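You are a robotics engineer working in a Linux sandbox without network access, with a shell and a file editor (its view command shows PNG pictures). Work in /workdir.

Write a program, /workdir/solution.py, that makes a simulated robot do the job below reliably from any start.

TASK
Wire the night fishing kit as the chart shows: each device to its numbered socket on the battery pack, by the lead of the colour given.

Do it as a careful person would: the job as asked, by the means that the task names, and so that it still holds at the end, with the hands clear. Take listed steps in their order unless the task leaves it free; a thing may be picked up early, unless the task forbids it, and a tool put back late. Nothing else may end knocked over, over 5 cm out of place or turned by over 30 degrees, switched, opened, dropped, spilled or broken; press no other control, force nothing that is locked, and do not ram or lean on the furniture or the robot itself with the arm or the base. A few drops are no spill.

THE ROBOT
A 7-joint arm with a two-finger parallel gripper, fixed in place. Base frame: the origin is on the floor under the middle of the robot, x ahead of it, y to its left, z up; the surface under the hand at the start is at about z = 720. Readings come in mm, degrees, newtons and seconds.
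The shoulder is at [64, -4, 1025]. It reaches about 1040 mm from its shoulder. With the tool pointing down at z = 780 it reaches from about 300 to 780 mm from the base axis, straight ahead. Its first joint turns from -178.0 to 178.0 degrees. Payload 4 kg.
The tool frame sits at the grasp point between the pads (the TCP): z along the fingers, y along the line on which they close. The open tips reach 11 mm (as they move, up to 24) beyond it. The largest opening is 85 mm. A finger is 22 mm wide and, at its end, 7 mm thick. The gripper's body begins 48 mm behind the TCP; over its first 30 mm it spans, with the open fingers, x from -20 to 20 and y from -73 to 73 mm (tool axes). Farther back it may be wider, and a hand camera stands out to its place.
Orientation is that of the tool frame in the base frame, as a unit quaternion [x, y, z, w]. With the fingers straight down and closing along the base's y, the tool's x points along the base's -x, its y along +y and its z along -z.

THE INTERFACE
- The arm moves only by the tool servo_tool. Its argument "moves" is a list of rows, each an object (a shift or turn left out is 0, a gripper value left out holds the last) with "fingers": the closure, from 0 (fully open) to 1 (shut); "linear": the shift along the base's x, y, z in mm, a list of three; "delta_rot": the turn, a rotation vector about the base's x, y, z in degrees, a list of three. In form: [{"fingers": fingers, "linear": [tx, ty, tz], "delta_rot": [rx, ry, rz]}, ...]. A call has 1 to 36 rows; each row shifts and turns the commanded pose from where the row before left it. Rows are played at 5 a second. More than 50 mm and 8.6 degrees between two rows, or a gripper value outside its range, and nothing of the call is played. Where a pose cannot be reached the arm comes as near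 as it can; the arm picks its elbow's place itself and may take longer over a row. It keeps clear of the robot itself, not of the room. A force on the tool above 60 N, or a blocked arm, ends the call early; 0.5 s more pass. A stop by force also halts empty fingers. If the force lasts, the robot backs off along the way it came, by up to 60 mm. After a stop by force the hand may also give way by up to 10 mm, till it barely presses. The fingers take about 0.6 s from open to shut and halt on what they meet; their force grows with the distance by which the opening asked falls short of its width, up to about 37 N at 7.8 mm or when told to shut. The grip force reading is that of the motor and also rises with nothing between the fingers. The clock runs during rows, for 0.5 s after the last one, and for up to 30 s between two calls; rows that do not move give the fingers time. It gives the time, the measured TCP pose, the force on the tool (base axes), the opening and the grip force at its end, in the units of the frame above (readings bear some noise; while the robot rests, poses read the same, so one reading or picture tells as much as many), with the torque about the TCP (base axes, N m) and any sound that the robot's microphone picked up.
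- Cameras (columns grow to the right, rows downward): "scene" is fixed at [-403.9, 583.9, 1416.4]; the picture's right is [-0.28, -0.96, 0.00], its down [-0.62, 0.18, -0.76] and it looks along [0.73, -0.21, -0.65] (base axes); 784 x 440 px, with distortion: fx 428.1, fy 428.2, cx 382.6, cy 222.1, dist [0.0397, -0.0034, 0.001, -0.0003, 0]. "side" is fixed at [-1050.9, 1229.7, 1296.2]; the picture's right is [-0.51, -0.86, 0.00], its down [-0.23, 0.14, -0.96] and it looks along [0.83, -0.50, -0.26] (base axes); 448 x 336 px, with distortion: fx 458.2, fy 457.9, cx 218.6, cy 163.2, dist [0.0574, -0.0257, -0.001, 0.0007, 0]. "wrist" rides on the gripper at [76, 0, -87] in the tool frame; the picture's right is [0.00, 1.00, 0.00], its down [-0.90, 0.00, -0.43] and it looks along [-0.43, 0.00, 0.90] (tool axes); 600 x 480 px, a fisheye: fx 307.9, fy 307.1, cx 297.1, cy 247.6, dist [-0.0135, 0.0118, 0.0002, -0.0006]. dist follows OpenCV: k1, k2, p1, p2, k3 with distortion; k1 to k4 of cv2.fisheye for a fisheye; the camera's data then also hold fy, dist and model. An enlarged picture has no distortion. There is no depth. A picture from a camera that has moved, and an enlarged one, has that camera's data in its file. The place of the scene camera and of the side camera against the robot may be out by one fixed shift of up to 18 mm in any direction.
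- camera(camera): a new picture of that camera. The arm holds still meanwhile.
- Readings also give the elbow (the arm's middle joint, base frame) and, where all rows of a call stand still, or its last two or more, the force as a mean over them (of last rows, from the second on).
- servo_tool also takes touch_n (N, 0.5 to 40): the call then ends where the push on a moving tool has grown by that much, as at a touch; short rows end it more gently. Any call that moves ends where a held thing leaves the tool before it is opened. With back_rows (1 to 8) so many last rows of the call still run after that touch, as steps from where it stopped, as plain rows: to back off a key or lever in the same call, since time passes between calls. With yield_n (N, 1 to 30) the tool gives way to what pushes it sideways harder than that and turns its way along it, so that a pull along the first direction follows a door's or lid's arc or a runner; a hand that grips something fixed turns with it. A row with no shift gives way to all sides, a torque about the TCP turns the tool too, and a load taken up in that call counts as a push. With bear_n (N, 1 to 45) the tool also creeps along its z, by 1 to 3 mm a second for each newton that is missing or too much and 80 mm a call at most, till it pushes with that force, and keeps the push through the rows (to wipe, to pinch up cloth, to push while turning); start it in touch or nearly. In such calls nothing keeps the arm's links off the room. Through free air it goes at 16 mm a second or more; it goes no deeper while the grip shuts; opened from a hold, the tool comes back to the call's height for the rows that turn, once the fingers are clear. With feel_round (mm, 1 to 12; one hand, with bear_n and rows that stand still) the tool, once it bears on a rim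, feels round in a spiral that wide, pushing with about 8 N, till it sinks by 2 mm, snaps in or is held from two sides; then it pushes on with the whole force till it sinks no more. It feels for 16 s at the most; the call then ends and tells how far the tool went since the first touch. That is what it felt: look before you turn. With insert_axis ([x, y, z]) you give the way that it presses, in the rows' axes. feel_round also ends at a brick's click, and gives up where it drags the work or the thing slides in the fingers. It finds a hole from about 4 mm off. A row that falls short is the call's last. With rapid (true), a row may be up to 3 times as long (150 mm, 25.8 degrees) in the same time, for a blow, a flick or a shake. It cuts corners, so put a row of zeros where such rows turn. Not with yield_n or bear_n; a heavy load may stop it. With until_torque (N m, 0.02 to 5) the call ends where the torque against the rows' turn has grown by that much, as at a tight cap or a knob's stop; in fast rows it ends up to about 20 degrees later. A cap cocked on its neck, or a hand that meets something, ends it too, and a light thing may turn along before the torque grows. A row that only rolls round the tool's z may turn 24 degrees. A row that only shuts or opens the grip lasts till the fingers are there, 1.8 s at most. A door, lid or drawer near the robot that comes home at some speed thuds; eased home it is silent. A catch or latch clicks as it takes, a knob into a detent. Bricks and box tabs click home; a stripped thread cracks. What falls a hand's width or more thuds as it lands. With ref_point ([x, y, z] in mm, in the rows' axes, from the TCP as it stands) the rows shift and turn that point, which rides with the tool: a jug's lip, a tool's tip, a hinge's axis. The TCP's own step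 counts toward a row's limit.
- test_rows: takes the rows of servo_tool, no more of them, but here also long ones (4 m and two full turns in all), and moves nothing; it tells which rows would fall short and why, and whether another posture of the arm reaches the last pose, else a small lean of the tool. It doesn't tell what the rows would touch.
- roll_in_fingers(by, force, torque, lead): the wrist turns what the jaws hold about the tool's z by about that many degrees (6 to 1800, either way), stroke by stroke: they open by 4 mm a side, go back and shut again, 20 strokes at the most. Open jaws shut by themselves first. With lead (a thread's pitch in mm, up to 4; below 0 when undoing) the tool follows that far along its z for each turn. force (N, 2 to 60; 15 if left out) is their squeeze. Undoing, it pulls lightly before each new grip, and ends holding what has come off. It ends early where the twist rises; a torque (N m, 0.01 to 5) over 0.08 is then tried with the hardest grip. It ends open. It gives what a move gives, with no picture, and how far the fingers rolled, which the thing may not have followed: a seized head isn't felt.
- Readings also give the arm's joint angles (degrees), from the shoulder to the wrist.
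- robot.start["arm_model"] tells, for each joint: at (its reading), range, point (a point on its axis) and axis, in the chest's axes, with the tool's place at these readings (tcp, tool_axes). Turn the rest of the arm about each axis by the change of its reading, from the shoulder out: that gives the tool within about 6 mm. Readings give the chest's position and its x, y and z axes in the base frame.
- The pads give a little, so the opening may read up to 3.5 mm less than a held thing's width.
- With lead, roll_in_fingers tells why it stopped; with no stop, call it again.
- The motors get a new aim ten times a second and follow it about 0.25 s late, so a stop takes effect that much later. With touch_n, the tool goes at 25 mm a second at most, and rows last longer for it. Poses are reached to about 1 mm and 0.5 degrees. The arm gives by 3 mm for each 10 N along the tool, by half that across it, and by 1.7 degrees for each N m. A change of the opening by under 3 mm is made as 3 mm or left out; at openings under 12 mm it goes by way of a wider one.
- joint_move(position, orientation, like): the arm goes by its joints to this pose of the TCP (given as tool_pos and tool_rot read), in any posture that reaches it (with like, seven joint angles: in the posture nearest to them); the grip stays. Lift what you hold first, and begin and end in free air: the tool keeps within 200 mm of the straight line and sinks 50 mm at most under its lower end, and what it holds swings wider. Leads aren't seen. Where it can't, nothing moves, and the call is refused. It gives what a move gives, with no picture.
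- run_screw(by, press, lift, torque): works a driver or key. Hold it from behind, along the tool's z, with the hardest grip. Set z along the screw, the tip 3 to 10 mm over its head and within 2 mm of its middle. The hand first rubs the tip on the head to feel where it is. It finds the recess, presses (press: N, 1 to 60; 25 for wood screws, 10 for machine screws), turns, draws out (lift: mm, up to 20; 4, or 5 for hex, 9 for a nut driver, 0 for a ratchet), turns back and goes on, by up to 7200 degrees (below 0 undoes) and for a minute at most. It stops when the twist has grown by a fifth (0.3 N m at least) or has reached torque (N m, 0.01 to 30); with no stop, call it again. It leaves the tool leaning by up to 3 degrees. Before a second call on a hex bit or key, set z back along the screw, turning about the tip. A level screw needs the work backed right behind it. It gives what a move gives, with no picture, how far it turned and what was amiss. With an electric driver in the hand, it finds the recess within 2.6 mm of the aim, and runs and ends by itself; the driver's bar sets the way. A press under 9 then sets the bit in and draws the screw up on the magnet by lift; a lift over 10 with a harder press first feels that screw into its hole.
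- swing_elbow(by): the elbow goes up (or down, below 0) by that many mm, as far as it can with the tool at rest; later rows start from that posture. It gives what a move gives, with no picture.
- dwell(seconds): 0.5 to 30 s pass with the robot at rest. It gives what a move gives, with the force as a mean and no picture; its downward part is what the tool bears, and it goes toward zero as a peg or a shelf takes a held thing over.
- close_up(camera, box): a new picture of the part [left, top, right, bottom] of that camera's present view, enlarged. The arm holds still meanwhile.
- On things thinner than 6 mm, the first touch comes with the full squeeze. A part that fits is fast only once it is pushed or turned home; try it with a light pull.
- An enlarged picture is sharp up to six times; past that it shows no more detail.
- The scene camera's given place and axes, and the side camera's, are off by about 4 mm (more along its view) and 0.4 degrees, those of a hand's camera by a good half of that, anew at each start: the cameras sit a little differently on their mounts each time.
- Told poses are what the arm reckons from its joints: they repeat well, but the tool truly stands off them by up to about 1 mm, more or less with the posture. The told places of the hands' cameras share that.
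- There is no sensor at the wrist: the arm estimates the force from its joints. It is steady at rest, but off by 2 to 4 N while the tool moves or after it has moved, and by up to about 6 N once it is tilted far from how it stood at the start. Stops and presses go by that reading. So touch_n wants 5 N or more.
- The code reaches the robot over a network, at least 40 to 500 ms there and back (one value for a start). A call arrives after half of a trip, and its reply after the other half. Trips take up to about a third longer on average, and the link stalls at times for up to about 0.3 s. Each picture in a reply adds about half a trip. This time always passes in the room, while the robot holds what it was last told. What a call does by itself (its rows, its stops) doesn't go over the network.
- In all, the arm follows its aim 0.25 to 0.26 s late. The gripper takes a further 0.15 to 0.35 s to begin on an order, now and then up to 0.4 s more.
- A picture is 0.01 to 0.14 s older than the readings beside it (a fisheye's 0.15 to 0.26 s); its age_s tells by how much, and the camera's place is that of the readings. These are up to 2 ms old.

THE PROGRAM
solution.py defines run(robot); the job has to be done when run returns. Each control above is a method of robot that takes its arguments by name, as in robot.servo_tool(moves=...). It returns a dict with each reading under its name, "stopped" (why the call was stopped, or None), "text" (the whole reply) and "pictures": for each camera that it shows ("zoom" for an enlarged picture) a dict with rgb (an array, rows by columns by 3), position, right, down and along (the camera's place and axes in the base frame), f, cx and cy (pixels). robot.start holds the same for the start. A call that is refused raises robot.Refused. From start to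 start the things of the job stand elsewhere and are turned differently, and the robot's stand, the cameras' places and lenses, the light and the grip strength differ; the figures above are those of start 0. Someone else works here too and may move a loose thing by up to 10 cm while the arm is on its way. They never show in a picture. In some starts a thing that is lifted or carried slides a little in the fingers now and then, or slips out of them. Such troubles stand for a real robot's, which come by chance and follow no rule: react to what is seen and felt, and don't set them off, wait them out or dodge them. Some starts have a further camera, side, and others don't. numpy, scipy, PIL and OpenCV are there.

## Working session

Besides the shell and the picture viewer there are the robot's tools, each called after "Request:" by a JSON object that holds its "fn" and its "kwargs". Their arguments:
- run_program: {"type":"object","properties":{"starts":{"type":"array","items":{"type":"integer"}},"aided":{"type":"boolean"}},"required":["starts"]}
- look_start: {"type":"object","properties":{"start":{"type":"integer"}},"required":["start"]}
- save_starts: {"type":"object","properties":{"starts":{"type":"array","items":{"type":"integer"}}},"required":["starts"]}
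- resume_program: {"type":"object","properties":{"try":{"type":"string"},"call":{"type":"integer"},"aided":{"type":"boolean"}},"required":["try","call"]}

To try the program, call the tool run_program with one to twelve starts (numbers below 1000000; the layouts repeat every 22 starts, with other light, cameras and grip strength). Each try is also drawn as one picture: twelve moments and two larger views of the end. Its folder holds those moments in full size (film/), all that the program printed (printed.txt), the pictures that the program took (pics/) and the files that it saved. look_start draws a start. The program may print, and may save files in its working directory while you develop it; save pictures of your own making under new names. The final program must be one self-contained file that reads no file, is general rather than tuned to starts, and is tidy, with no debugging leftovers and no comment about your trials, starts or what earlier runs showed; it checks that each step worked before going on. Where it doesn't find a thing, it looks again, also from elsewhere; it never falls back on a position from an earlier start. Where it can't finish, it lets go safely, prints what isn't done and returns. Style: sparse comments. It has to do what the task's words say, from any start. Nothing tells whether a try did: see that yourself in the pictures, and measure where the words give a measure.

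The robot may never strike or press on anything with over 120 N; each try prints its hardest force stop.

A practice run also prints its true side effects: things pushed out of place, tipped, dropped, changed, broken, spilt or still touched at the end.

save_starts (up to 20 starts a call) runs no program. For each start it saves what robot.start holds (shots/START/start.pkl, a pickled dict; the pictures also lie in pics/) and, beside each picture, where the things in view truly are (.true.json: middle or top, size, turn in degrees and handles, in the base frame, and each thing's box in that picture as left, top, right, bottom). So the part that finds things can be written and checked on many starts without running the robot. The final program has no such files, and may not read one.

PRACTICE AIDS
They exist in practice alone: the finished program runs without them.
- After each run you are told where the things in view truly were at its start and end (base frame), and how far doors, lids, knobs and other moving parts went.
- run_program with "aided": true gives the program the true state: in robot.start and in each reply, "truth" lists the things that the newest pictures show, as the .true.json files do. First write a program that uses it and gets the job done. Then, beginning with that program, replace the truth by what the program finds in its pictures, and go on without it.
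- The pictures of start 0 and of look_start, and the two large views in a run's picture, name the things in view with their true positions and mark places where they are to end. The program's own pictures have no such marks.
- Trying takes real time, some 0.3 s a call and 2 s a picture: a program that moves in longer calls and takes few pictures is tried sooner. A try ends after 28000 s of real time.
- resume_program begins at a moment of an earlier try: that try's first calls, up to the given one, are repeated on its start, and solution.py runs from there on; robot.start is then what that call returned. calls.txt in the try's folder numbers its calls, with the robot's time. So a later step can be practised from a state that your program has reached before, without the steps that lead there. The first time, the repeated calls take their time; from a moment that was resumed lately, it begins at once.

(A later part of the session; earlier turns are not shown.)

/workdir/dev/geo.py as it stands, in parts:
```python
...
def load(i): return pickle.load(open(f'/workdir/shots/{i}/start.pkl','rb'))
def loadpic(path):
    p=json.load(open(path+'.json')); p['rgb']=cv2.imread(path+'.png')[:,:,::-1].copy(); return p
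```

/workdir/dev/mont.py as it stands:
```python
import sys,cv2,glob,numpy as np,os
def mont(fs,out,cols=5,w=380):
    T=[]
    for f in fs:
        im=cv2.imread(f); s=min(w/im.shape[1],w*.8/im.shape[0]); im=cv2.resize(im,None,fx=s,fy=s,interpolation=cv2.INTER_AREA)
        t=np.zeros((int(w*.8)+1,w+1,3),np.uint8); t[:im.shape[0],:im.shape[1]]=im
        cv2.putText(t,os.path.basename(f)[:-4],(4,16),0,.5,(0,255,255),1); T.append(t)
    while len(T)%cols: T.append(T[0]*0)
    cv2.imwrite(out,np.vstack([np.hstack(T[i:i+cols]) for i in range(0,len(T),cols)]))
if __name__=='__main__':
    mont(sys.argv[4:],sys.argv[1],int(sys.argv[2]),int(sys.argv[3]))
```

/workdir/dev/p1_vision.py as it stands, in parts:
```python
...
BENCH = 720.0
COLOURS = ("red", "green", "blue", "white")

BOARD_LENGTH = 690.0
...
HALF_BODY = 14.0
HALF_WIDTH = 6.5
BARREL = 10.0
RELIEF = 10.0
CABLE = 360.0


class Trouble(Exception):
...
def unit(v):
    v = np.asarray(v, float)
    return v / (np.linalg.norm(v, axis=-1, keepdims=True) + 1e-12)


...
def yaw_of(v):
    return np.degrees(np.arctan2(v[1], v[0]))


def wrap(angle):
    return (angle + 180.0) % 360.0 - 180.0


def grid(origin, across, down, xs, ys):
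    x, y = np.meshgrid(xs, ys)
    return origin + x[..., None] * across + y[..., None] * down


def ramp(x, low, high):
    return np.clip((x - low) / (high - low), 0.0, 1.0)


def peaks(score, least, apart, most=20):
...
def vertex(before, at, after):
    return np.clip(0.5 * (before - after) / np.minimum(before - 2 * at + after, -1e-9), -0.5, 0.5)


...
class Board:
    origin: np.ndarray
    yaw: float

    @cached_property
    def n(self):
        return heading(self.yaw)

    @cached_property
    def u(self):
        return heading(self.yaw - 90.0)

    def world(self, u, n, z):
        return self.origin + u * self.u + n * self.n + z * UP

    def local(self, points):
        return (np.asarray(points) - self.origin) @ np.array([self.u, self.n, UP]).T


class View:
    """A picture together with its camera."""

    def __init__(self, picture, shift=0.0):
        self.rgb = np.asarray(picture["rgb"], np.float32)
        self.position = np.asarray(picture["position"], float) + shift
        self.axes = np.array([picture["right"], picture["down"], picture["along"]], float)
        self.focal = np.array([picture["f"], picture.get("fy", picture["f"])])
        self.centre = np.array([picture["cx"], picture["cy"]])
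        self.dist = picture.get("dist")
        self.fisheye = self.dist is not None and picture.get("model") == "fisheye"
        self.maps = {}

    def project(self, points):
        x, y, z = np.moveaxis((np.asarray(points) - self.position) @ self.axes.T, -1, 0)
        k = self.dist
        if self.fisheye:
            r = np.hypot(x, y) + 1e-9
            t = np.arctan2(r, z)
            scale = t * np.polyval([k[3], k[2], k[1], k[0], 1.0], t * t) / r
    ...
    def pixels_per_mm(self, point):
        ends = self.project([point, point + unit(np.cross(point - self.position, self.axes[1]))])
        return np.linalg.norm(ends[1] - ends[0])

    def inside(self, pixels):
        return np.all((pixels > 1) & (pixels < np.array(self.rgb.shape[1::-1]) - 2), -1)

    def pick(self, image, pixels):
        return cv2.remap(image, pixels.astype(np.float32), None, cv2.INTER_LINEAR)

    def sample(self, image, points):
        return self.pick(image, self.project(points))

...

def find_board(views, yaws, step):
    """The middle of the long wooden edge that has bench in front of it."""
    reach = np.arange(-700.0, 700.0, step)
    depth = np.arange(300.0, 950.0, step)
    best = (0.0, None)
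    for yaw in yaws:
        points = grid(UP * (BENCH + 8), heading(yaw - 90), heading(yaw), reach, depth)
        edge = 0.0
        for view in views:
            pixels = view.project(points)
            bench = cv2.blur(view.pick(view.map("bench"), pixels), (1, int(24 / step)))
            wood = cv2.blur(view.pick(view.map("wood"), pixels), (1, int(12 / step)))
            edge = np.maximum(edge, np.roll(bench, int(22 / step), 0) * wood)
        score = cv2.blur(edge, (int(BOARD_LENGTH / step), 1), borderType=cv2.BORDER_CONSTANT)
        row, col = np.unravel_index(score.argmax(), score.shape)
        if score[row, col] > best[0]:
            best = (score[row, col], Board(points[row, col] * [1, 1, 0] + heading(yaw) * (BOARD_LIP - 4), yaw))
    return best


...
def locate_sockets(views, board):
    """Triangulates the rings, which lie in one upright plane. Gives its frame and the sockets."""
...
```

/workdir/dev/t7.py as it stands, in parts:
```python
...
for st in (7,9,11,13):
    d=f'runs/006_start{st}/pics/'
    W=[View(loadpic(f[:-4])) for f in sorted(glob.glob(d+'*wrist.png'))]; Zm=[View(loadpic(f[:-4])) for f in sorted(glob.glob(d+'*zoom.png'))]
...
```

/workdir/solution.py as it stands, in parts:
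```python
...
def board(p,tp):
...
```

```bash
cd /workdir && ls runs/006_start7 runs/006_start7/pics && cat shots/7/pics/000_wrist.true.json | head -c 1500; python3 dev/mont.py v/a.png 3 600 $(ls runs/006_start7/pics/*wrist.png | sed -n 3,5p) $(ls runs/006_start13/pics/*wrist.png | sed -n 3,5p)
```

```text
runs/006_start7:
calls.txt
film
film.png
log.txt
pics
printed.txt
solution.py

runs/006_start7/pics:
000_scene.json
000_scene.png
000_side.json
000_side.png
000_wrist.json
000_wrist.png
003_wrist.json
003_wrist.png
004_zoom.json
004_zoom.png
005_scene.json
005_scene.png
007_wrist.json
007_wrist.png
010_wrist.json
010_wrist.png
012_wrist.json
012_wrist.png
015_wrist.json
015_wrist.png
016_zoom.json
016_zoom.png
018_wrist.json
018_wrist.png
019_zoom.json
019_zoom.png
022_wrist.json
022_wrist.png
023_zoom.json
023_zoom.png
025_wrist.json
025_wrist.png
026_zoom.json
026_zoom.png
{"time_s": 0.0, "things": [{"name": "blue lead", "centre": [351.0, 167.0, 723.0], "corners": [[424.0, 83.0, 726.0], [447.0, 225.0, 726.0], [316.0, 217.0, 722.0], [302.0, 125.0, 722.0]], "top_z": 726.0, "box": [157, 132, 252, 234]}, {"name": "blue plug", "centre": [469.0, 221.0, 726.0], "size": [13.0, 13.0, 48.0], "yaw": -99.0, "tilt": 90, "foot_top_z": [720.0, 733.0], "box": [236, 233, 245, 258]}, {"name": "blue plug", "centre": [445.0, 79.0, 726.0], "size": [13.0, 13.0, 48.0], "yaw": -99.0, "tilt": 90, "foot_top_z": [720.0, 733.0], "box": [156, 219, 165, 246]}, {"name": "red lead", "centre": [309.0, -178.0, 723.0], "corners": [[365.0, -275.0, 726.0], [414.0, -140.0, 726.0], [300.0, -110.0, 722.0], [256.0, -220.0, 722.0]], "top_z": 726.0, "box": [14, 128, 77, 223]}, {"name": "red plug", "centre": [435.0, -148.0, 726.0], "size": [13.0, 13.0, 48.0], "yaw": -110.0, "tilt": 90, "foot_top_z": [720.0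, 733.0], "box": [60, 219, 68, 241]}, {"name": "red plug", "centre": [385.0, -283.0, 726.0], "size": [13.0, 13.0, 48.0], "yaw": -110.0, "tilt": 90, "foot_top_z": [720.0, 733.0], "box": [14, 199, 23, 221]}, {"name": "green lead", "centre": [440.0, 482.0, 723.0], "corners": [[470.0, 375.0, 726.0], [551.0, 495.0, 726.0], [429.0, 543.0, 722.0], [383.0, 447.0, 722.0]], "top_z": 726.0, "box": [335, 191, 433, 288]}, {"name": "green plug", "centre": [569.0, 482.0, 726.0], "size": [13.0, 13.0, 48.0], "yaw": -124.0, "tilt": 90, "foot_top_z": [720.0, 733.0], "box": [380, 286, 400, 306]}, {"name": 
```

View /workdir/v/a.png

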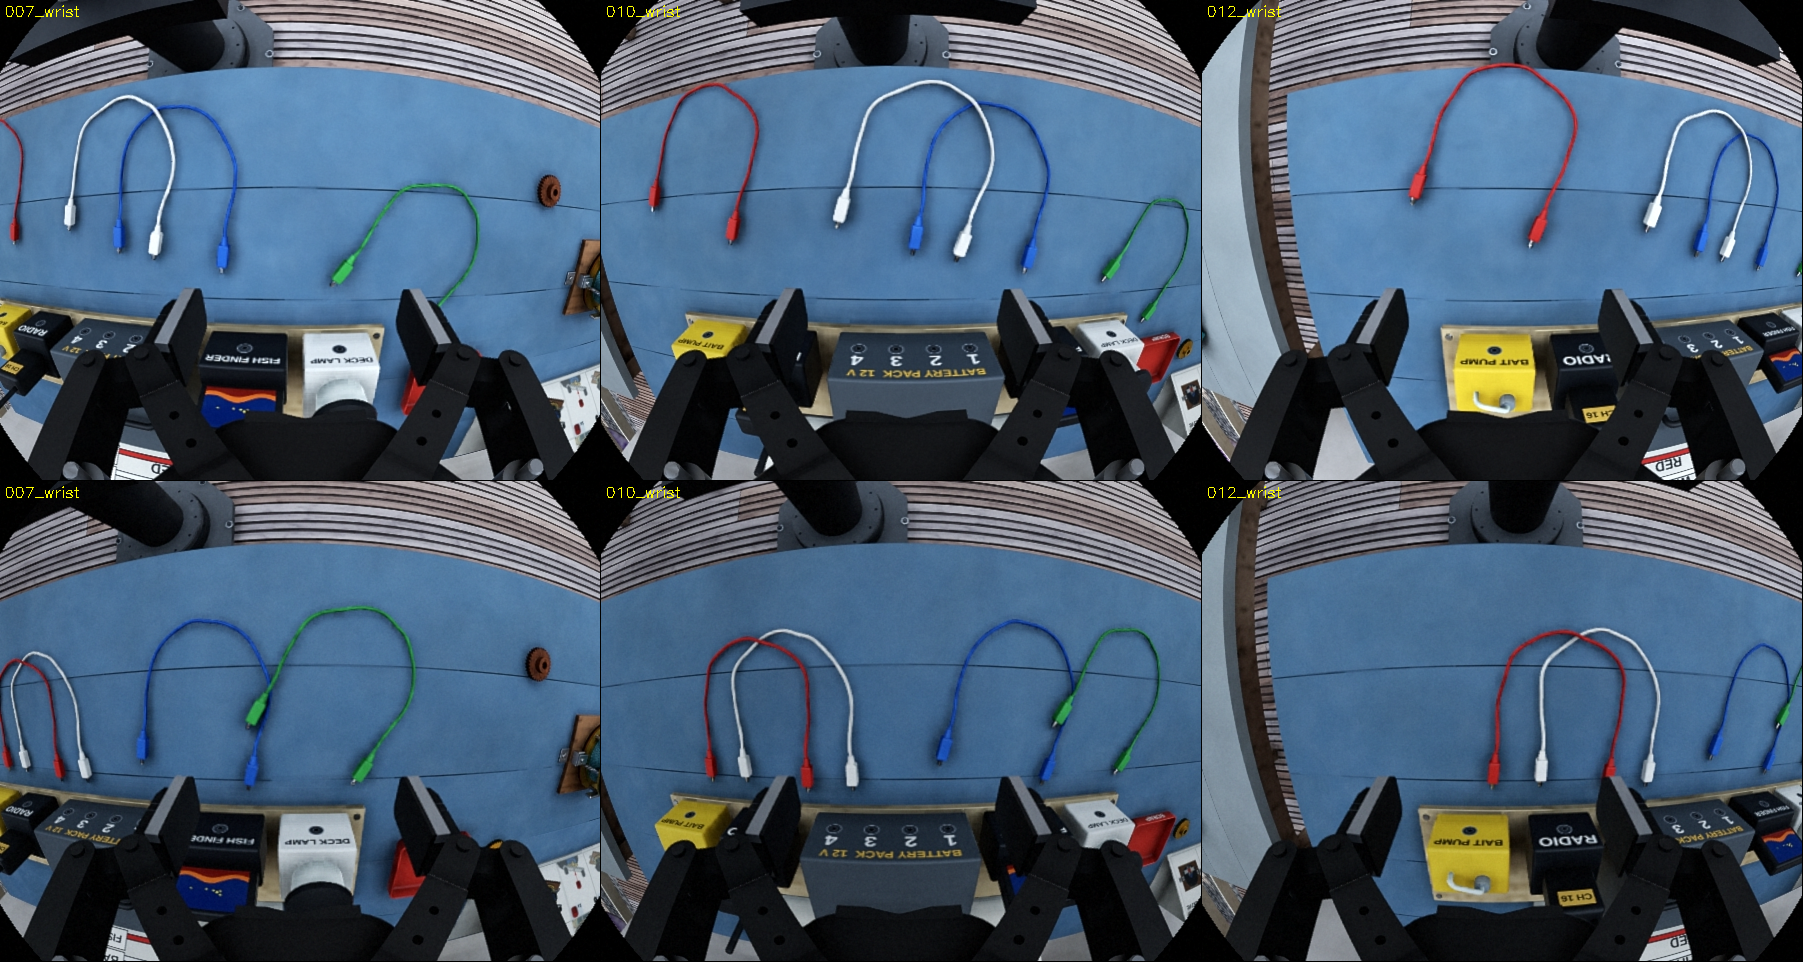

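```bash
cd /workdir && ls runs/003_start0/pics/*png runs/004_start0/pics/*png | tr '\n' ' '; python3 dev/mont.py v/a.png 4 480 runs/003_start0/pics/*zoom.png runs/004_start0/pics/*zoom.png
```

```text
runs/003_start0/pics/000_scene.png runs/003_start0/pics/000_side.png runs/003_start0/pics/000_wrist.png runs/003_start0/pics/002_wrist.png runs/003_start0/pics/004_wrist.png runs/003_start0/pics/005_zoom.png runs/003_start0/pics/008_wrist.png runs/003_start0/pics/009_zoom.png runs/003_start0/pics/011_wrist.png runs/003_start0/pics/012_zoom.png runs/003_start0/pics/014_wrist.png runs/003_start0/pics/015_zoom.png runs/003_start0/pics/018_wrist.png runs/003_start0/pics/019_zoom.png runs/004_start0/pics/000_scene.png runs/004_start0/pics/000_side.png runs/004_start0/pics/000_wrist.png runs/004_start0/pics/005_wrist.png runs/004_start0/pics/007_wrist.png runs/004_start0/pics/009_wrist.png runs/004_start0/pics/011_zoom.png runs/004_start0/pics/014_wrist.png runs/004_start0/pics/015_scene.png runs/004_start0/pics/017_zoom.png runs/004_start0/pics/020_zoom.png runs/004_start0/pics/022_zoom.png runs/004_start0/pics/024_wrist.png runs/004_start0/pics/025_scene.png runs/004_start0/pics/027_wrist.png runs/004_start0/pics/031_wrist.png runs/004_start0/pics/033_wrist.png runs/004_start0/pics/035_wrist.png runs/004_start0/pics/038_zoom.png runs/004_start0/pics/040_wrist.png runs/004_start0/pics/041_scene.png runs/004_start0/pics/043_zoom.png runs/004_start0/pics/046_zoom.png runs/004_start0/pics/048_zoom.png runs/004_start0/pics/050_wrist.png runs/004_start0/pics/051_scene.png runs/004_start0/pics/053_wrist.png 
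```

View /workdir/v/a.png

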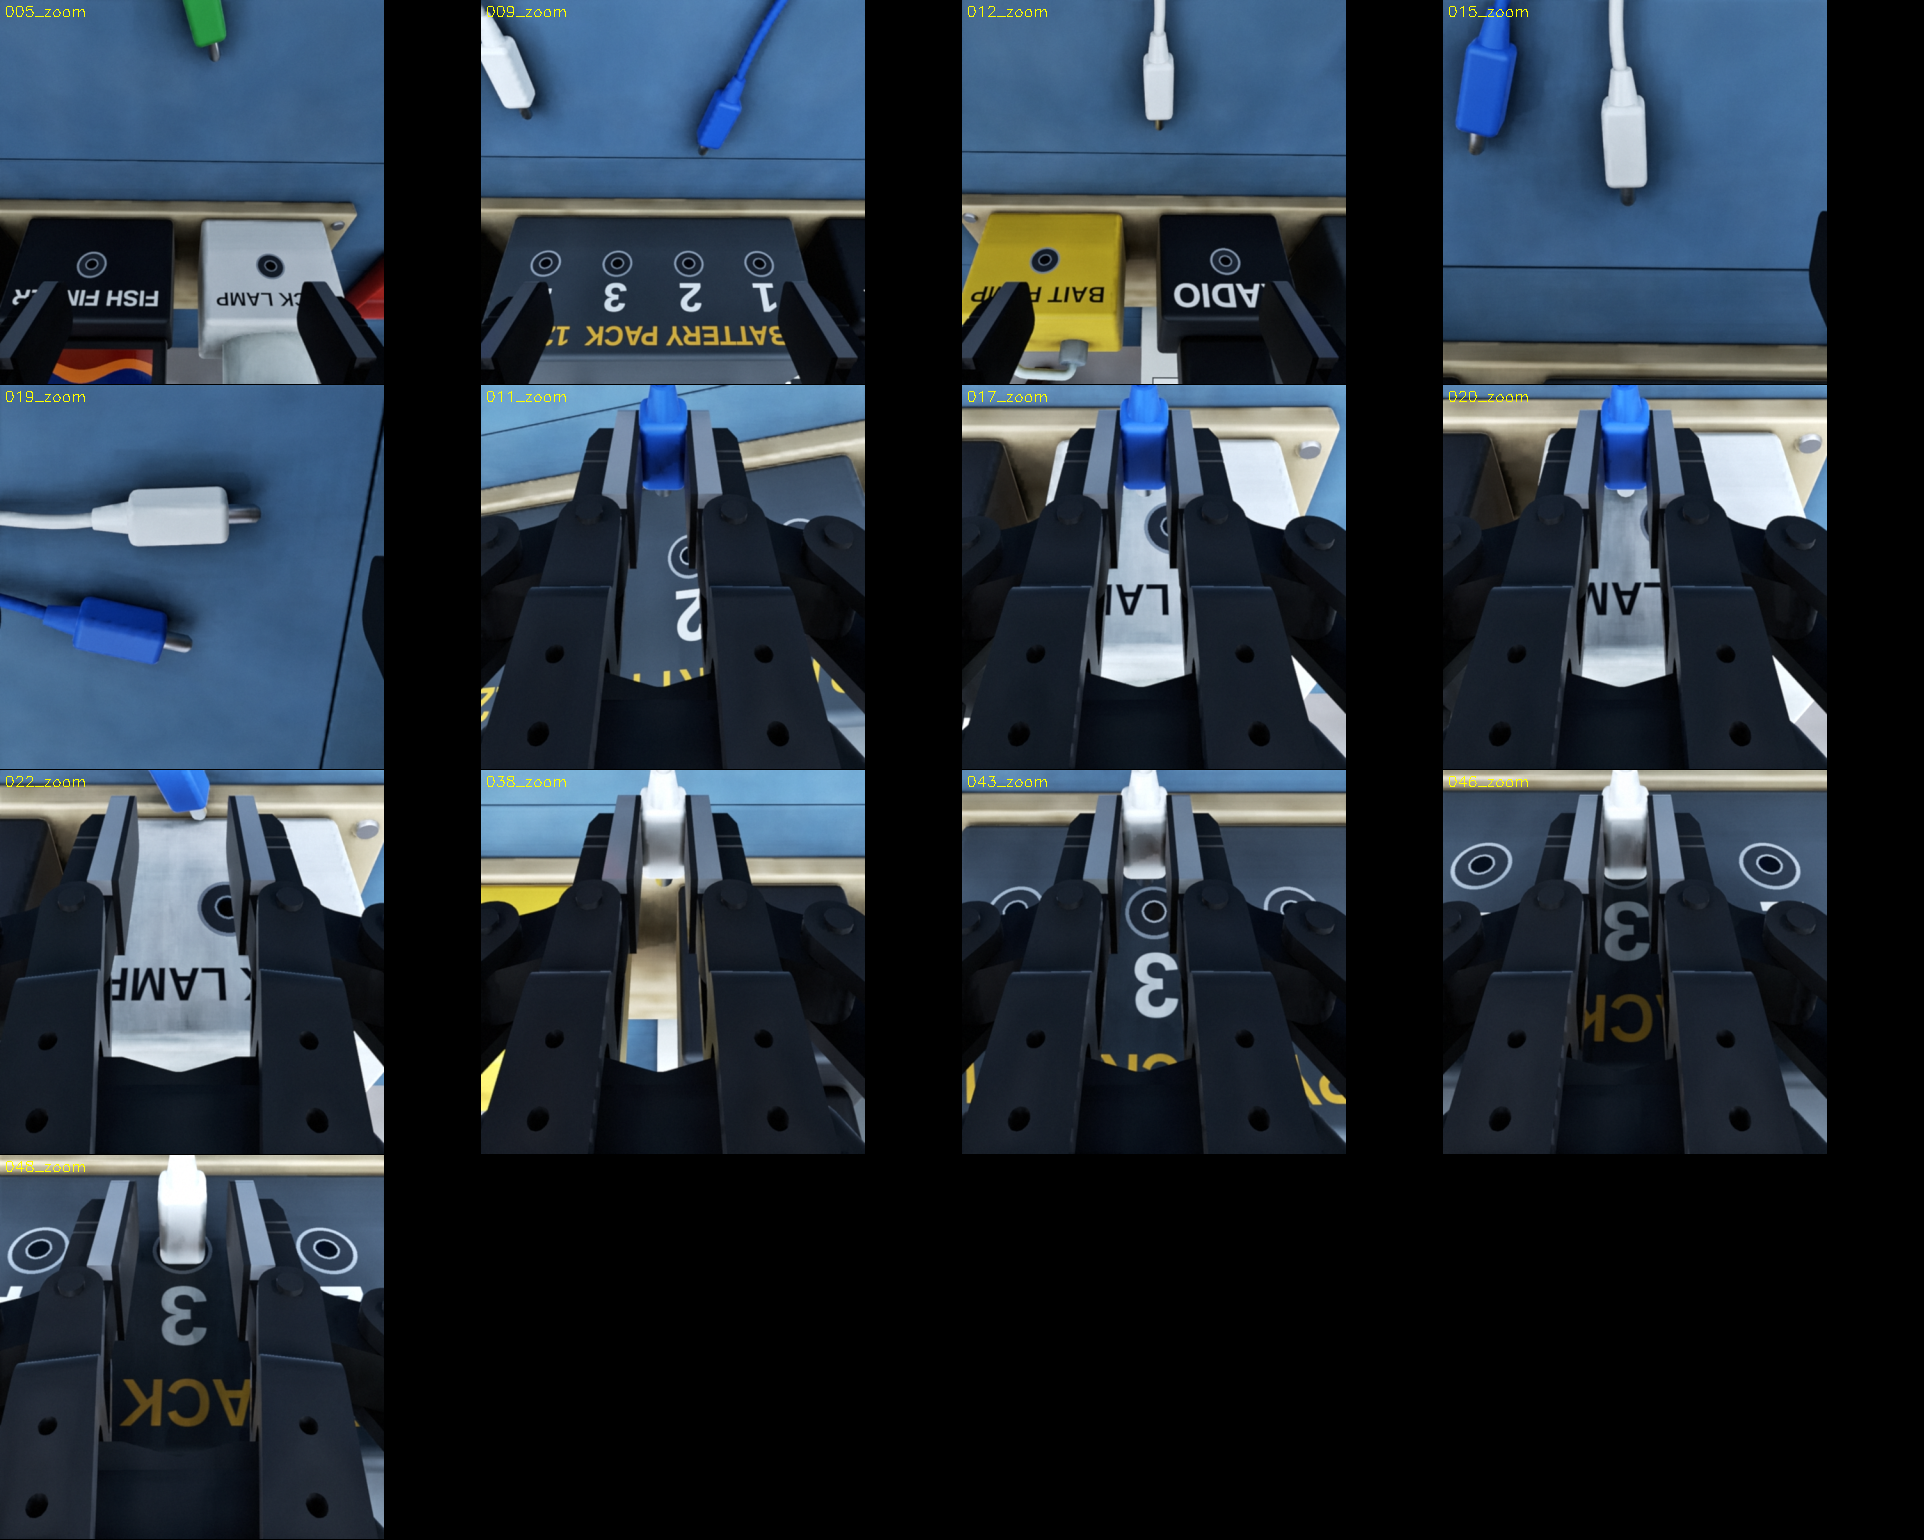

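```bash
cd /workdir && cat > dev/t8.py <<'E'
import sys,time,glob,json; sys.path.insert(0,'dev')
from geo import load,loadpic
from p1_vision import *
np.set_printoptions(precision=2,suppress=True,linewidth=220)
def tint(rgb):
    log=np.log(rgb+8.); return np.stack([log[...,0]-log[...,2],log[...,1]-(log[...,0]+log[...,2])/2,log.mean(-1)],-1)
for i in range(24):
    v=View(load(i)['pictures']['wrist']); T=tint(v.rgb)
    few=T[::3,::3].reshape(-1,3); b=few[(few[:, 0] < -0.45) & (few[:, 0] > -1.05) & (abs(few[:, 1]) < 0.2) & (few[:, 2] > 3.8)]
    lit=b[b[:,2]>=np.percentile(b[:,2],40)]
    th=json.load(open(f'shots/{i}/pics/000_wrist.true.json'))['things']
    s=f'{i:2d} bench {np.median(lit,0)} '
    for c in ('white','blue','green','red'):
        P=[t['centre'] for t in th if t['name']==c+' plug']
        P=sorted(P,key=lambda p:np.linalg.norm(p-v.position))
        if P:
            x,y=v.project(P[0]).round().astype(int); w=T[max(y-6,0):y+7,max(x-6,0):x+7].reshape(-1,3)
            k={'white':w[:,2],'blue':-w[:,0],'green':w[:,1],'red':w[:,0]}[c]
            s+=f'{c[0]} {np.median(w[np.argsort(-k)[:20]],0)} '
    print(s)
E
python3 dev/t8.py
```

```text
 0 bench [-0.69  0.05  4.84] w [-0.06  0.01  5.54] b [-1.59  0.05  4.65] g [-0.86  1.2   3.48] r [ 1.32 -0.79  4.08] 
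 1 bench [-0.65  0.06  4.81] w [-0.06  0.01  5.52] b [-2.14  0.16  3.69] g [-0.74  0.98  3.8 ] r [ 1.19 -0.6   4.5 ] 
 2 bench [-0.65  0.04  4.77] w [-0.04 -0.    5.54] b [-1.66  0.09  4.12] g [-0.63  1.02  3.84] r [ 1.38 -0.89  3.77] 
 3 bench [-0.61  0.05  4.82] w [0.  0.  5.5] b [-1.6   0.09  4.59] g [-0.33  0.88  4.62] r [ 1.41 -0.69  4.35] 
 4 bench [-0.71  0.07  4.86] w [-0.05  0.03  5.55] b [-2.33  0.19  3.89] g [-0.81  1.17  3.84] r [ 1.24 -0.63  4.47] 
 5 bench [-0.75  0.06  4.85] w [-0.1   0.02  5.52] b [-1.75  0.11  4.55] g [-0.89  1.16  3.66] r [ 1.2  -0.65  4.44] 
 6 bench [-0.7   0.06  4.87] w [-0.05  0.01  5.55] b [-1.83  0.09  4.31] g [-0.42  0.93  4.66] r [ 1.46 -0.93  3.66] 
 7 bench [-0.65  0.06  4.91] w [-0.05  0.02  5.55] b [-1.7   0.09  4.59] g [-0.54  0.93  4.3 ] r [ 2.   -1.17  3.08] 
 8 bench [-0.61  0.06  4.96] w [0.   0.   5.57] b [-1.65  0.07  4.6 ] g [-0.32  0.79  4.78] r [ 1.63 -0.91  3.61] 
 9 bench [-0.69  0.05  4.82] w [-0.08  0.01  5.53] b [-1.63  0.1   4.65] g [-1.05  1.19  3.46] r [ 1.35 -0.85  3.79] 
10 bench [-0.67  0.06  4.79] w [-0.05  0.01  5.5 ] b [-1.64  0.1   4.55] g [-0.81  1.13  3.69] r [ 1.76 -1.06  3.37] 
11 bench [-0.65  0.05  4.53] w [-0.04  0.    5.2 ] b [-1.65  0.12  4.33] g [-0.35  0.89  4.32] r [ 1.72 -1.04  3.26] 
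12 bench [-0.68  0.06  4.83] w [-0.03  0.02  5.56] b [-1.93  0.12  4.08] g [-0.39  0.92  4.61] r [ 1.73 -1.06  3.42] 
13 bench [-0.65  0.06  4.84] w [-0.06  0.01  5.54] b [-2.63  0.21  3.5 ] g [-0.79  1.18  3.69] r [ 1.41 -0.66  4.35] 
14 bench [-0.7   0.06  4.83] w [-0.09  0.01  5.53] b [-1.82  0.11  4.28] g [-0.4   0.91  4.55] r [ 1.63 -0.92  3.69] 
15 bench [-0.72  0.05  4.79] w [-0.09 -0.    5.48] b [-1.86  0.06  4.08] g [-0.87  1.16  3.7 ] r [ 1.23 -0.66  4.42] 
16 bench [-0.59  0.05  4.61] w [-0.01  0.    5.34] b [-2.37  0.1   3.31] g [-0.69  1.36  3.36] r [ 1.14 -0.57  4.39] 
17 bench [-0.65  0.06  4.9 ] w [-0.06  0.01  5.55] b [-1.64  0.11  4.65] g [-0.76  1.15  3.86] r [ 1.33 -0.66  4.46] 
18 bench [-0.69  0.05  4.84] w [-0.05  0.01  5.55] b [-1.67  0.06  4.59] g [-0.79  1.2   3.76] r [ 1.55 -0.91  3.75] 
19 bench [-0.63  0.05  4.71] w [-0.03 -0.    5.42] b [-1.61  0.04  4.11] g [-0.62  0.94  3.93] r [ 1.33 -0.63  4.34] 
20 bench [-0.64  0.06  4.91] w [-0.03  0.01  5.56] b [-1.55  0.03  4.47] g [-0.96  1.39  3.43] r [ 1.16 -0.6   4.58] 
21 bench [-0.79  0.07  4.84] w [-0.1   0.05  5.54] b [-1.73  0.09  4.66] g [-0.97  1.23  3.7 ] r [ 1.19 -0.78  4.01] 
22 bench [-0.65  0.05  4.77] w [-0.04  0.    5.42] b [-1.65  0.09  4.47] g [-0.39  0.88  4.55] r [ 1.49 -0.78  3.83] 
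23 bench [-0.67  0.05  4.66] w [-0.05  0.    5.42] b [-2.3   0.12  3.39] g [-0.62  0.99  3.76] r [ 1.27 -0.65  4.35] 
```

```bash
cd /workdir && python3 - <<'E'
s=open('dev/p1_vision.py').read()
a=s.index('    @cached_property\n    def tint(self):'); b=s.index('def find_board')
s=s[:a]+'''    @cached_property
    def tint(self):
        """Warmth, greenness and brightness in logs, and the same for the blue bench."""
        log = np.log(self.rgb + 8.0)
        tint = np.stack([log[..., 0] - log[..., 2],
                         log[..., 1] - (log[..., 0] + log[..., 2]) / 2, log.mean(-1)], -1)
        few = tint[::3, ::3].reshape(-1, 3)
        bluish = few[(few[:, 0] < -0.45) & (few[:, 0] > -1.05) & (abs(few[:, 1]) < 0.2) & (few[:, 2] > 4.0)]
        if len(bluish) < 0.05 * len(few):
            return tint, BENCH_TINT
        return tint, np.median(bluish[bluish[:, 2] >= np.percentile(bluish[:, 2], 40)], 0)

    def map(self, kind):
        """How much each pixel looks like a lead's colour, the bench or wood, from 0 to 1."""
        if kind not in self.maps:
            tint, bench = self.tint
            warm, green, bright = np.moveaxis(tint - bench, -1, 0)
            if kind in PRIMARIES:
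                channel, low, high = PRIMARIES[kind]
                others = np.delete(self.rgb, channel, -1).max(-1)
                m = ramp(np.log((self.rgb[..., channel] + 8) / (others + 8)), low, high)
            elif kind == "white":
                m = (ramp(abs(tint[..., 0] + 0.08), 0.36, 0.18) * ramp(abs(tint[..., 1]), 0.15, 0.08)
                     * ramp(tint[..., 2] - min(bench[2], BENCH_TINT[2]), -0.15, 0.2))
            elif kind == "wood":
                m = (ramp(warm, 0.7, 0.85) * ramp(warm, 1.9, 1.6)
                     * ramp(bright, -0.6, -0.3) * ramp(green, -0.12, -0.04))
            else:
                m = ramp(abs(warm), 0.4, 0.25) * ramp(abs(green), 0.2, 0.1) * ramp(bright, -1.2, -0.8)
            self.maps[kind] = m.astype(np.float32)
        return self.maps[kind]


'''+s[b:]
s=s.replace('''COLOURS = ("red", "green", "blue", "white")
''','''BENCH_TINT = np.array([-0.67, 0.05, 4.8])
COLOURS = ("red", "green", "blue", "white")
PRIMARIES = {"red": (0, 0.2, 0.8), "green": (1, 0.0, 0.5), "blue": (2, 0.46, 0.68)}
''')
s=s.replace('''HALF_WIDTH = 6.5
''','''HALF_WIDTH = 6.5
ROUNDING = 2.0
''')
s=s.replace('''CABLE = 360.0
''','''CABLE = 360.0
LYING = BENCH + HALF_WIDTH
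''')
open('dev/p1_vision.py','w').write(s)
E
cat > dev/p2_plugs.py <<'E'
from p1_vision import *


@dataclass
class Plug:
    """The middle of a plug's body; the rotation's x points to its tip and its z is up."""
    colour: str
    centre: np.ndarray
    rotation: Rotation
    quality: float = 0.0

    @property
    def axis(self):
        return self.rotation.as_matrix()[:, 0]

    @property
    def yaw(self):
        return yaw_of(self.axis)

    @property
    def pitch(self):
        return np.degrees(np.arcsin(self.axis[2]))

    def points(self, local):
        return self.centre + np.asarray(local, float) @ self.rotation.as_matrix().T

    def nudged(self, step):
        return Plug(self.colour, self.points(step[:3]), self.rotation * Rotation.from_rotvec(step[3:], degrees=True))


def level_plug(colour, centre, yaw):
    return Plug(colour, np.array(centre, float), Rotation.from_euler("z", yaw, degrees=True))


def square_to(direction):
    return unit(np.stack([direction[..., 1], -direction[..., 0]], -1))


def outline(plug, view):
    """The plug's rim in a view: points in its own frame, outward normals, and pixels from there to the rim."""
    scale = view.pixels_per_mm(plug.centre)
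    corners = np.array(list(itertools.product((-1, 1), repeat=3))) * (
        np.array([HALF_BODY, HALF_WIDTH, HALF_WIDTH]) - ROUNDING)
    pixels = view.project(plug.points(corners)).astype(np.float32)
    ring = cv2.convexHull(pixels, returnPoints=False)[:, 0]
    local, normals = [], []
    for i, j in zip(ring, np.roll(ring, -1)):
        count = int(np.linalg.norm(pixels[j] - pixels[i]) / scale)
        for t in (np.arange(count) + 0.5) / max(count, 1):
            local.append(corners[i] + t * (corners[j] - corners[i]))
            normals.append(square_to(pixels[j] - pixels[i]))
    local, normals = np.array(local), np.array(normals)
    root, end = view.project(plug.points([[-HALF_BODY, 0, 0], [-HALF_BODY - RELIEF, 0, 0]]))
    side = square_to(end - root)
    rim = view.project(plug.points(local)) + normals * ROUNDING * scale - root
    free = (abs(rim @ side) > 5.8 * scale) | (rim @ unit(end - root) < -3 * scale)
    local, normals, radii = list(local[free]), list(normals[free]), [ROUNDING] * free.sum()
    for t, sign in itertools.product(np.linspace(0.15, 0.9, 7), (-1, 1)):
        radius = 5.2 - 1.8 * t
        spot = root + t * (end - root) + sign * side * radius * scale
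        if cv2.pointPolygonTest(pixels[ring], tuple(spot), True) < -(ROUNDING + 1) * scale:
            local.append([-HALF_BODY - t * RELIEF, 0, 0])
            normals.append(sign * side)
            radii.append(radius)
    return np.array(local), np.array(normals), np.array(radii) * scale, scale


def find_edges(view, image, pixels, normals, scale, reach):
    """How far out along each normal the image falls off, in mm, and how clearly."""
    steps = np.arange(-reach - 1, reach + 1.01, 0.2)
    profile = view.pick(image, pixels[:, None] + scale * steps[:, None] * normals[:, None])
    mean = cv2.blur(profile, (5, 1))
    fall, steps = mean[:, :-6] - mean[:, 6:], steps[3:-3]
    best = (fall * np.exp(-0.5 * (steps / reach) ** 2))[:, 1:-1].argmax(1) + 1
    before, at, after = (fall[np.arange(len(fall)), best + k] for k in (-1, 0, 1))
    return steps[best] + 0.2 * vertex(before, at, after), ramp(at, 0.15, 0.6) * view.inside(pixels)


def solve(slopes, misses, weights, prior, drift, tolerance):
    """A robust least-squares step; prior is the spread expected about a start that lies drift behind."""
    step = np.zeros(len(prior))
    stiffness = np.diag(1.0 / np.square(prior))
    for bound in np.array([4, 2, 1, 1]) * tolerance:
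        trust = weights / (1 + ((misses - slopes @ step) / bound) ** 2) ** 2
        step = np.linalg.solve(slopes.T @ (trust[:, None] * slopes) + stiffness,
                               slopes.T @ (trust * misses) - stiffness @ drift)
    return step


def fit_plug(plug, views, spread, reaches=(5, 3, 2, 1.5, 1)):
    """Draws the plug's outline onto its colour's edges; spread is in mm and degrees, in its own axes."""
    drift = np.zeros(6)
    for reach in reaches:
        slopes, misses, weights = [], [], []
        for view in views:
            local, normals, radii, scale = outline(plug, view)
            pixels = view.project(plug.points(local))
            miss, weight = find_edges(view, view.map(plug.colour), pixels + normals * radii[:, None],
                                      normals, scale, reach)
            moved = [view.project(plug.nudged(step).points(local)) - pixels for step in np.eye(6)]
            slopes.append(np.einsum("kpi,pi->pk", moved, normals) / scale)
            misses.append(miss)
            weights.append(weight)
        step = solve(np.vstack(slopes), np.hstack(misses), np.hstack(weights), spread, drift, 0.4 * reach)
        plug, drift = plug.nudged(step), drift + step
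    plug.quality = min(match(plug, view) for view in views)
    return plug


def match(plug, view):
    """The share of the outline that has the plug's colour inside and none outside."""
    local, normals, radii, scale = outline(plug, view)
    rim = view.project(plug.points(local)) + normals * radii[:, None]
    inner, outer = view.pick(view.map(plug.colour), np.array([rim - 1.5 * scale * normals, rim + 1.5 * scale * normals]))
    return float(np.mean(ramp(inner - outer, 0.2, 0.6)))


class Plan:
    """The bench from above in the board's frame, 1 mm a pixel, each spot from the view most over it."""

    def __init__(self, views, board, us, ns):
        self.board, self.corner = board, np.array([us[0], ns[0]])
        self.points = grid(board.world(0, 0, LYING), board.u, board.n, np.arange(*us), np.arange(*ns))
        pixels = [view.project(self.points) for view in views]
        away = [np.linalg.norm(self.points - v.position, axis=-1) + 1e4 * ~v.inside(p) for v, p in zip(views, pixels)]
        nearest = np.argmin(away, 0)
        self.maps = {kind: np.choose(nearest, [v.pick(v.map(kind), p) for v, p in zip(views, pixels)])
                     for kind in COLOURS + ("bench",)}

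    def at(self, image, points):
        pixels = (self.board.local(points)[..., :2] - self.corner).astype(np.float32)
        return cv2.remap(image, pixels.reshape(-1, pixels.shape[-2], 2), None, cv2.INTER_LINEAR).reshape(pixels.shape[:-1])


def find_plugs(plan, views, colour):
    """The plugs of one colour that lie on the bench, the clearest first."""
    x, y = np.meshgrid(*[np.arange(-22.0, 23.0)] * 2)
    angles, scores = np.arange(0, 180, 15), []
    for angle in np.radians(angles):
        along, across = abs(x * np.cos(angle) + y * np.sin(angle)), abs(y * np.cos(angle) - x * np.sin(angle))
        body = (along < 13) & (across > 2.4) & (across < 5.6)
        beside = (along < 16) & (across > 10.5) & (across < 13.5)
        scores.append(cv2.filter2D(plan.maps[colour], -1, (body / body.sum() - beside / beside.sum()).astype(np.float32)))
    plugs = []
    for row, col in peaks(np.max(scores, 0), 0.52, 14, most=6):
        centre = plan.points[row, col]
        yaw = plan.board.yaw - 90 + angles[np.argmax([score[row, col] for score in scores])]
        near = sorted(views, key=lambda v: np.linalg.norm(v.position - centre))[:1]
        fits = [fit_plug(level_plug(colour, centre, yaw + turn), near, [6, 6, 0.3, 1, 1, 20]) for turn in (0, 180)]
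        plug = max(fits, key=lambda fit: fit.quality + tail_cue(fit, near[0]))
        if plug.quality > 0.5 and all(np.linalg.norm(plug.centre - other.centre) > 11 for other in plugs):
            plugs.append(plug)
    return sorted(plugs, key=lambda plug: -plug.quality)


def tail_cue(plug, view):
    """From -1 to 1: how much more of its colour lies behind the plug than ahead of it."""
    line = grid(plug.centre, plug.rotation.apply([0, 1, 0]), plug.axis, np.arange(-3, 4), np.arange(-36, 37))
    colour = view.sample(view.map(plug.colour), line).max(1)
    return colour[:18].mean() - colour[-18:].mean()


def camera_shift(view, position, rotation):
    """How far the hand's camera sits off its told place, in tool axes, from the open fingertips over the bench."""
    front, back, inner, outer, tip = PAD_HALF, -PAD_HALF, OPEN_PADS[0], OPEN_PADS[1], OPEN_TIP
    path = np.array([[front, outer, tip - 12], [front, outer, tip], [front, inner, tip],
                     [back, inner, tip], [back, inner, tip - 12]])
    points, normals = [], []
    for sign in (-1, 1):
        corners = position + rotation.apply(path * [1, sign, 1])
        for a, b in zip(corners, corners[1:]):
            for t in np.linspace(0.2, 0.8, 8):
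                points.append(a + t * (b - a))
                normals.append(-sign * square_to(view.project(b) - view.project(a)))
    points, normals = np.array(points), np.array(normals)
    scale = view.pixels_per_mm(points[0])
    finger = 1 - view.map("bench")
    shift = np.zeros(3)
    for reach in (7, 5, 3, 2, 1, 1):
        pixels = view.project(points - rotation.apply(shift))
        miss, weight = find_edges(view, finger, pixels, normals, scale, reach)
        moved = [view.project(points - rotation.apply(shift + step)) - pixels for step in np.eye(3)]
        slopes = np.einsum("kpi,pi->pk", moved, normals) / scale
        shift += solve(slopes, miss, weight, [5, 5, 5], shift, 0.4 * reach)
    return shift, np.mean(weight * (abs(miss) < 0.5))
E
python3 - <<'E'
s=open('/workdir/dev/p1_vision.py').read()
s=s.replace('''LYING = BENCH + HALF_WIDTH
''','''LYING = BENCH + HALF_WIDTH

PAD_HALF = 11.0
OPEN_PADS = (42.6, 49.6)
OPEN_TIP = 11.0
''')
open('/workdir/dev/p1_vision.py','w').write(s)
E
cat > dev/t9.py <<'E'
import sys,time,glob,json; sys.path.insert(0,'dev')
from geo import load,loadpic
from p2_plugs import *
np.set_printoptions(precision=1,suppress=True,linewidth=220)
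def truth(st):
    T=[]
    for c in ('scene','wrist'):
        for t in json.load(open(f'shots/{st}/pics/000_{c}.true.json'))['things']:
            if 'plug' in t['name'] and not any(np.linalg.norm(np.subtract(t['centre'],o['centre']))<3 for o in T): T.append(t)
    return T
out=[]
for st in (7,9,11,13):
    d=f'runs/006_start{st}/pics/'
    W=[View(loadpic(f[:-4])) for f in sorted(glob.glob(d+'*wrist.png'))]; Zm=[View(loadpic(f[:-4])) for f in sorted(glob.glob(d+'*zoom.png'))]
    s,b=find_board([View(loadpic(d+'000_scene'))],np.arange(-100,101,1.5),4.0)
    s,b=find_board(W[2:5],b.yaw+np.arange(-3,3.1,.5),2.0)
    b,S=locate_sockets(Zm[1:],b)
    t0=time.time(); plan=Plan(W[2:5],b,(-600,520),(-400,0)); T=truth(st)
    for c in COLOURS:
        for p in find_plugs(plan,W[2:5],c):
            t=min((t for t in T if c in t['name']),key=lambda t:np.linalg.norm(t['centre']-p.centre))
            print(st,c,b.local(p.centre),round(p.yaw-b.yaw),round(p.quality,2),'err',b.local(p.centre)-b.local(t['centre']),round(wrap(2*(p.yaw-t['yaw']-90))/2,1))
    print(time.time()-t0)
    m=plan.maps; out.append(np.clip(np.stack([m['blue'],m['green'],m['red']],-1)+m['white'][...,None]+.2*m['bench'][...,None],0,1)[::-1]*255)
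cv2.imwrite('v/a.png',np.vstack(out).astype(np.uint8))
E
python3 dev/t9.py
```

```text
7 red [ 229.  -141.5  726.5] -16 0.88 err [-1.2 -0.4  0.5] 3.6
7 red [ 360.8 -190.   726.5] -24 0.87 err [-4.5  1.   0.5] -3.7
7 red [ 227.2 -153.3  726.5] 175 0.52 err [ -3.  -12.1   0.5] 15.3
7 green [-281.4  -89.3  726.5] -30 0.9 err [-0.5 -0.4  0.5] 4.2
7 green [-290.9  -98.6  726.5] 129 0.53 err [-10.   -9.7   0.5] -17.5
7 blue [-142.7 -108.9  726.5] -9 1.0 err [-3.9 -1.2  0.5] 0.0
7 blue [   1.6 -131.   726.5] -10 1.0 err [-1.6  0.5  0.5] -0.6
7 blue [-142.4 -122.6  726.5] -173 0.56 err [ -3.5 -14.8   0.5] 16.4
7 white [ -51.9 -122.7  726.5] -16 1.0 err [-0.1  0.9  0.5] -0.2
7 white [  83.8 -161.9  726.5] -17 1.0 err [-3.4  1.5  0.5] -1.0
7 white [-407.5  -20.   726.5] -146 0.76 err [-355.7  103.5    0.5] 49.6
7 white [427.8 -29.7 726.5] 148 0.75 err [340.5 133.7   0.5] -16.3
7 white [-396.8  -35.2  726.5] -145 0.75 err [-345.    88.3    0.5] 50.8
7 white [434.6 -18.8 726.5] -30 0.72 err [347.3 144.6   0.5] -13.7
1.5919508934020996
9 red [ 238.8 -125.   726.5] 31 1.0 err [ 2.  -0.1  0.5] 0.1
9 red [362.1 -51.8 726.5] 33 0.89 err [ 1.2 -0.7  0.5] 2.2
9 red [ 249.1 -137.   726.5] -134 0.55 err [ 12.3 -12.1   0.5] 15.5
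9 green [-231.  -141.9  726.5] -16 1.0 err [1.3 0.3 0.5] 0.8
9 green [-368.2  -99.6  726.5] -17 0.93 err [1.9 0.3 0.5] 0.0
9 green [-368.7 -114.   726.5] -176 0.51 err [  1.4 -14.1   0.5] 20.7
9 blue [-141.   -69.8  726.5] 0 1.0 err [ 1.1 -0.6  0.5] -0.3
9 blue [  2.8 -70.4 726.5] 1 0.86 err [ 0.9 -0.8  0.5] 1.0
9 blue [  1.3 -88.2 726.5] 164 0.58 err [ -0.6 -18.7   0.5] -16.4
9 white [  75.8 -109.6  726.5] 2 1.0 err [ 1.  -0.9  0.5] -2.1
9 white [ -67.8 -118.3  726.5] 5 1.0 err [1.4 0.1 0.5] -0.3
9 white [-258.2 -325.4  726.5] -94 0.67 err [-189.  -207.     0.5] 81.5
9 white [ 378.3 -327.2  726.5] 90 0.67 err [ 303.4 -218.5    0.5] 86.5
9 white [-364.7 -324.3  726.5] -92 0.66 err [-295.5 -205.9    0.5] 83.2
9 white [ 317.4 -359.7  726.5] -101 0.63 err [ 242.6 -251.1    0.5] 75.0
1.870527982711792
11 red [ 127.  -106.9  726.5] -9 1.0 err [ 4.8 -3.   0.5] -0.2
11 red [ 267.5 -135.   726.5] -12 1.0 err [ 3.8 -2.8  0.5] -0.8
11 red [ 127.3 -121.8  726.5] -172 0.56 err [  5.1 -17.9   0.5] 17.3
11 green [-221.1 -121.2  726.5] 32 1.0 err [ 4.5 -2.9  0.5] -0.0
11 green [-343.9 -199.1  726.5] 33 1.0 err [ 2.6 -3.7  0.5] 0.6
11 green [-216.1 -133.   726.5] -162 0.59 err [  9.6 -14.7   0.5] -14.1
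11 green [-335.3 -208.5  726.5] -132 0.57 err [ 11.3 -13.    0.5] 15.8
11 blue [ -78.  -108.8  726.5] -19 1.0 err [ 3.4 -3.3  0.5] -0.1
11 blue [  59.2 -156.9  726.5] -22 0.8 err [ 4.8 -3.4  0.5] -2.8
11 blue [  55.6 -167.7  726.5] -186 0.61 err [  1.2 -14.2   0.5] 12.6
11 white [ 77.8 -65.6 726.5] -1 1.0 err [ 4.4 -3.4  0.5] -0.5
11 white [220.2 -67.5 726.5] 0 0.99 err [ 3.2 -3.2  0.5] 0.8
1.722726821899414
13 red [102.9 -49.6 726.5] -5 1.0 err [-0.5  2.8  0.5] -0.5
13 red [246.5 -57.5 726.5] -6 1.0 err [0.1 3.  0.5] 0.2
13 red [241.5 -75.2 726.5] 158 0.53 err [ -4.9 -14.7   0.5] -16.4
13 green [-213.8 -129.9  726.5] -29 1.0 err [-1.2  3.4  0.5] 0.6
13 green [-337.8  -58.3  726.5] -30 0.98 err [-0.2  3.   0.5] 0.4
13 green [-218.2 -140.1  726.5] 162 0.66 err [-5.6 -6.8  0.5] 11.8
13 green [-341.6  -71.5  726.5] 170 0.53 err [ -4.  -10.2   0.5] 20.3
13 blue [-62.6 -85.9 726.5] -13 1.0 err [1.  3.5 0.5] 0.5
13 blue [-203.7  -53.6  726.5] -11 0.95 err [-0.2  2.8  0.5] 1.7
13 blue [-205.8  -72.1  726.5] -176 0.57 err [ -2.3 -15.8   0.5] 16.7
13 white [190.1 -60.2 726.5] -1 1.0 err [-0.4  3.3  0.5] -0.3
13 white [ 46.2 -53.6 726.5] 0 1.0 err [-0.2  1.8  0.5] 0.1
13 white [ 308.4 -366.   726.5] 100 0.81 err [ 117.9 -302.6    0.5] -78.9
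13 white [ 363.7 -366.5  726.5] 102 0.63 err [ 173.2 -303.1    0.5] -77.4
13 white [ 435.7 -367.8  726.5] 96 0.59 err [ 245.3 -304.3    0.5] -82.9
13 white [ 504.1 -367.3  726.5] 103 0.55 err [ 313.7 -303.8    0.5] -75.9
1.5372960567474365
```

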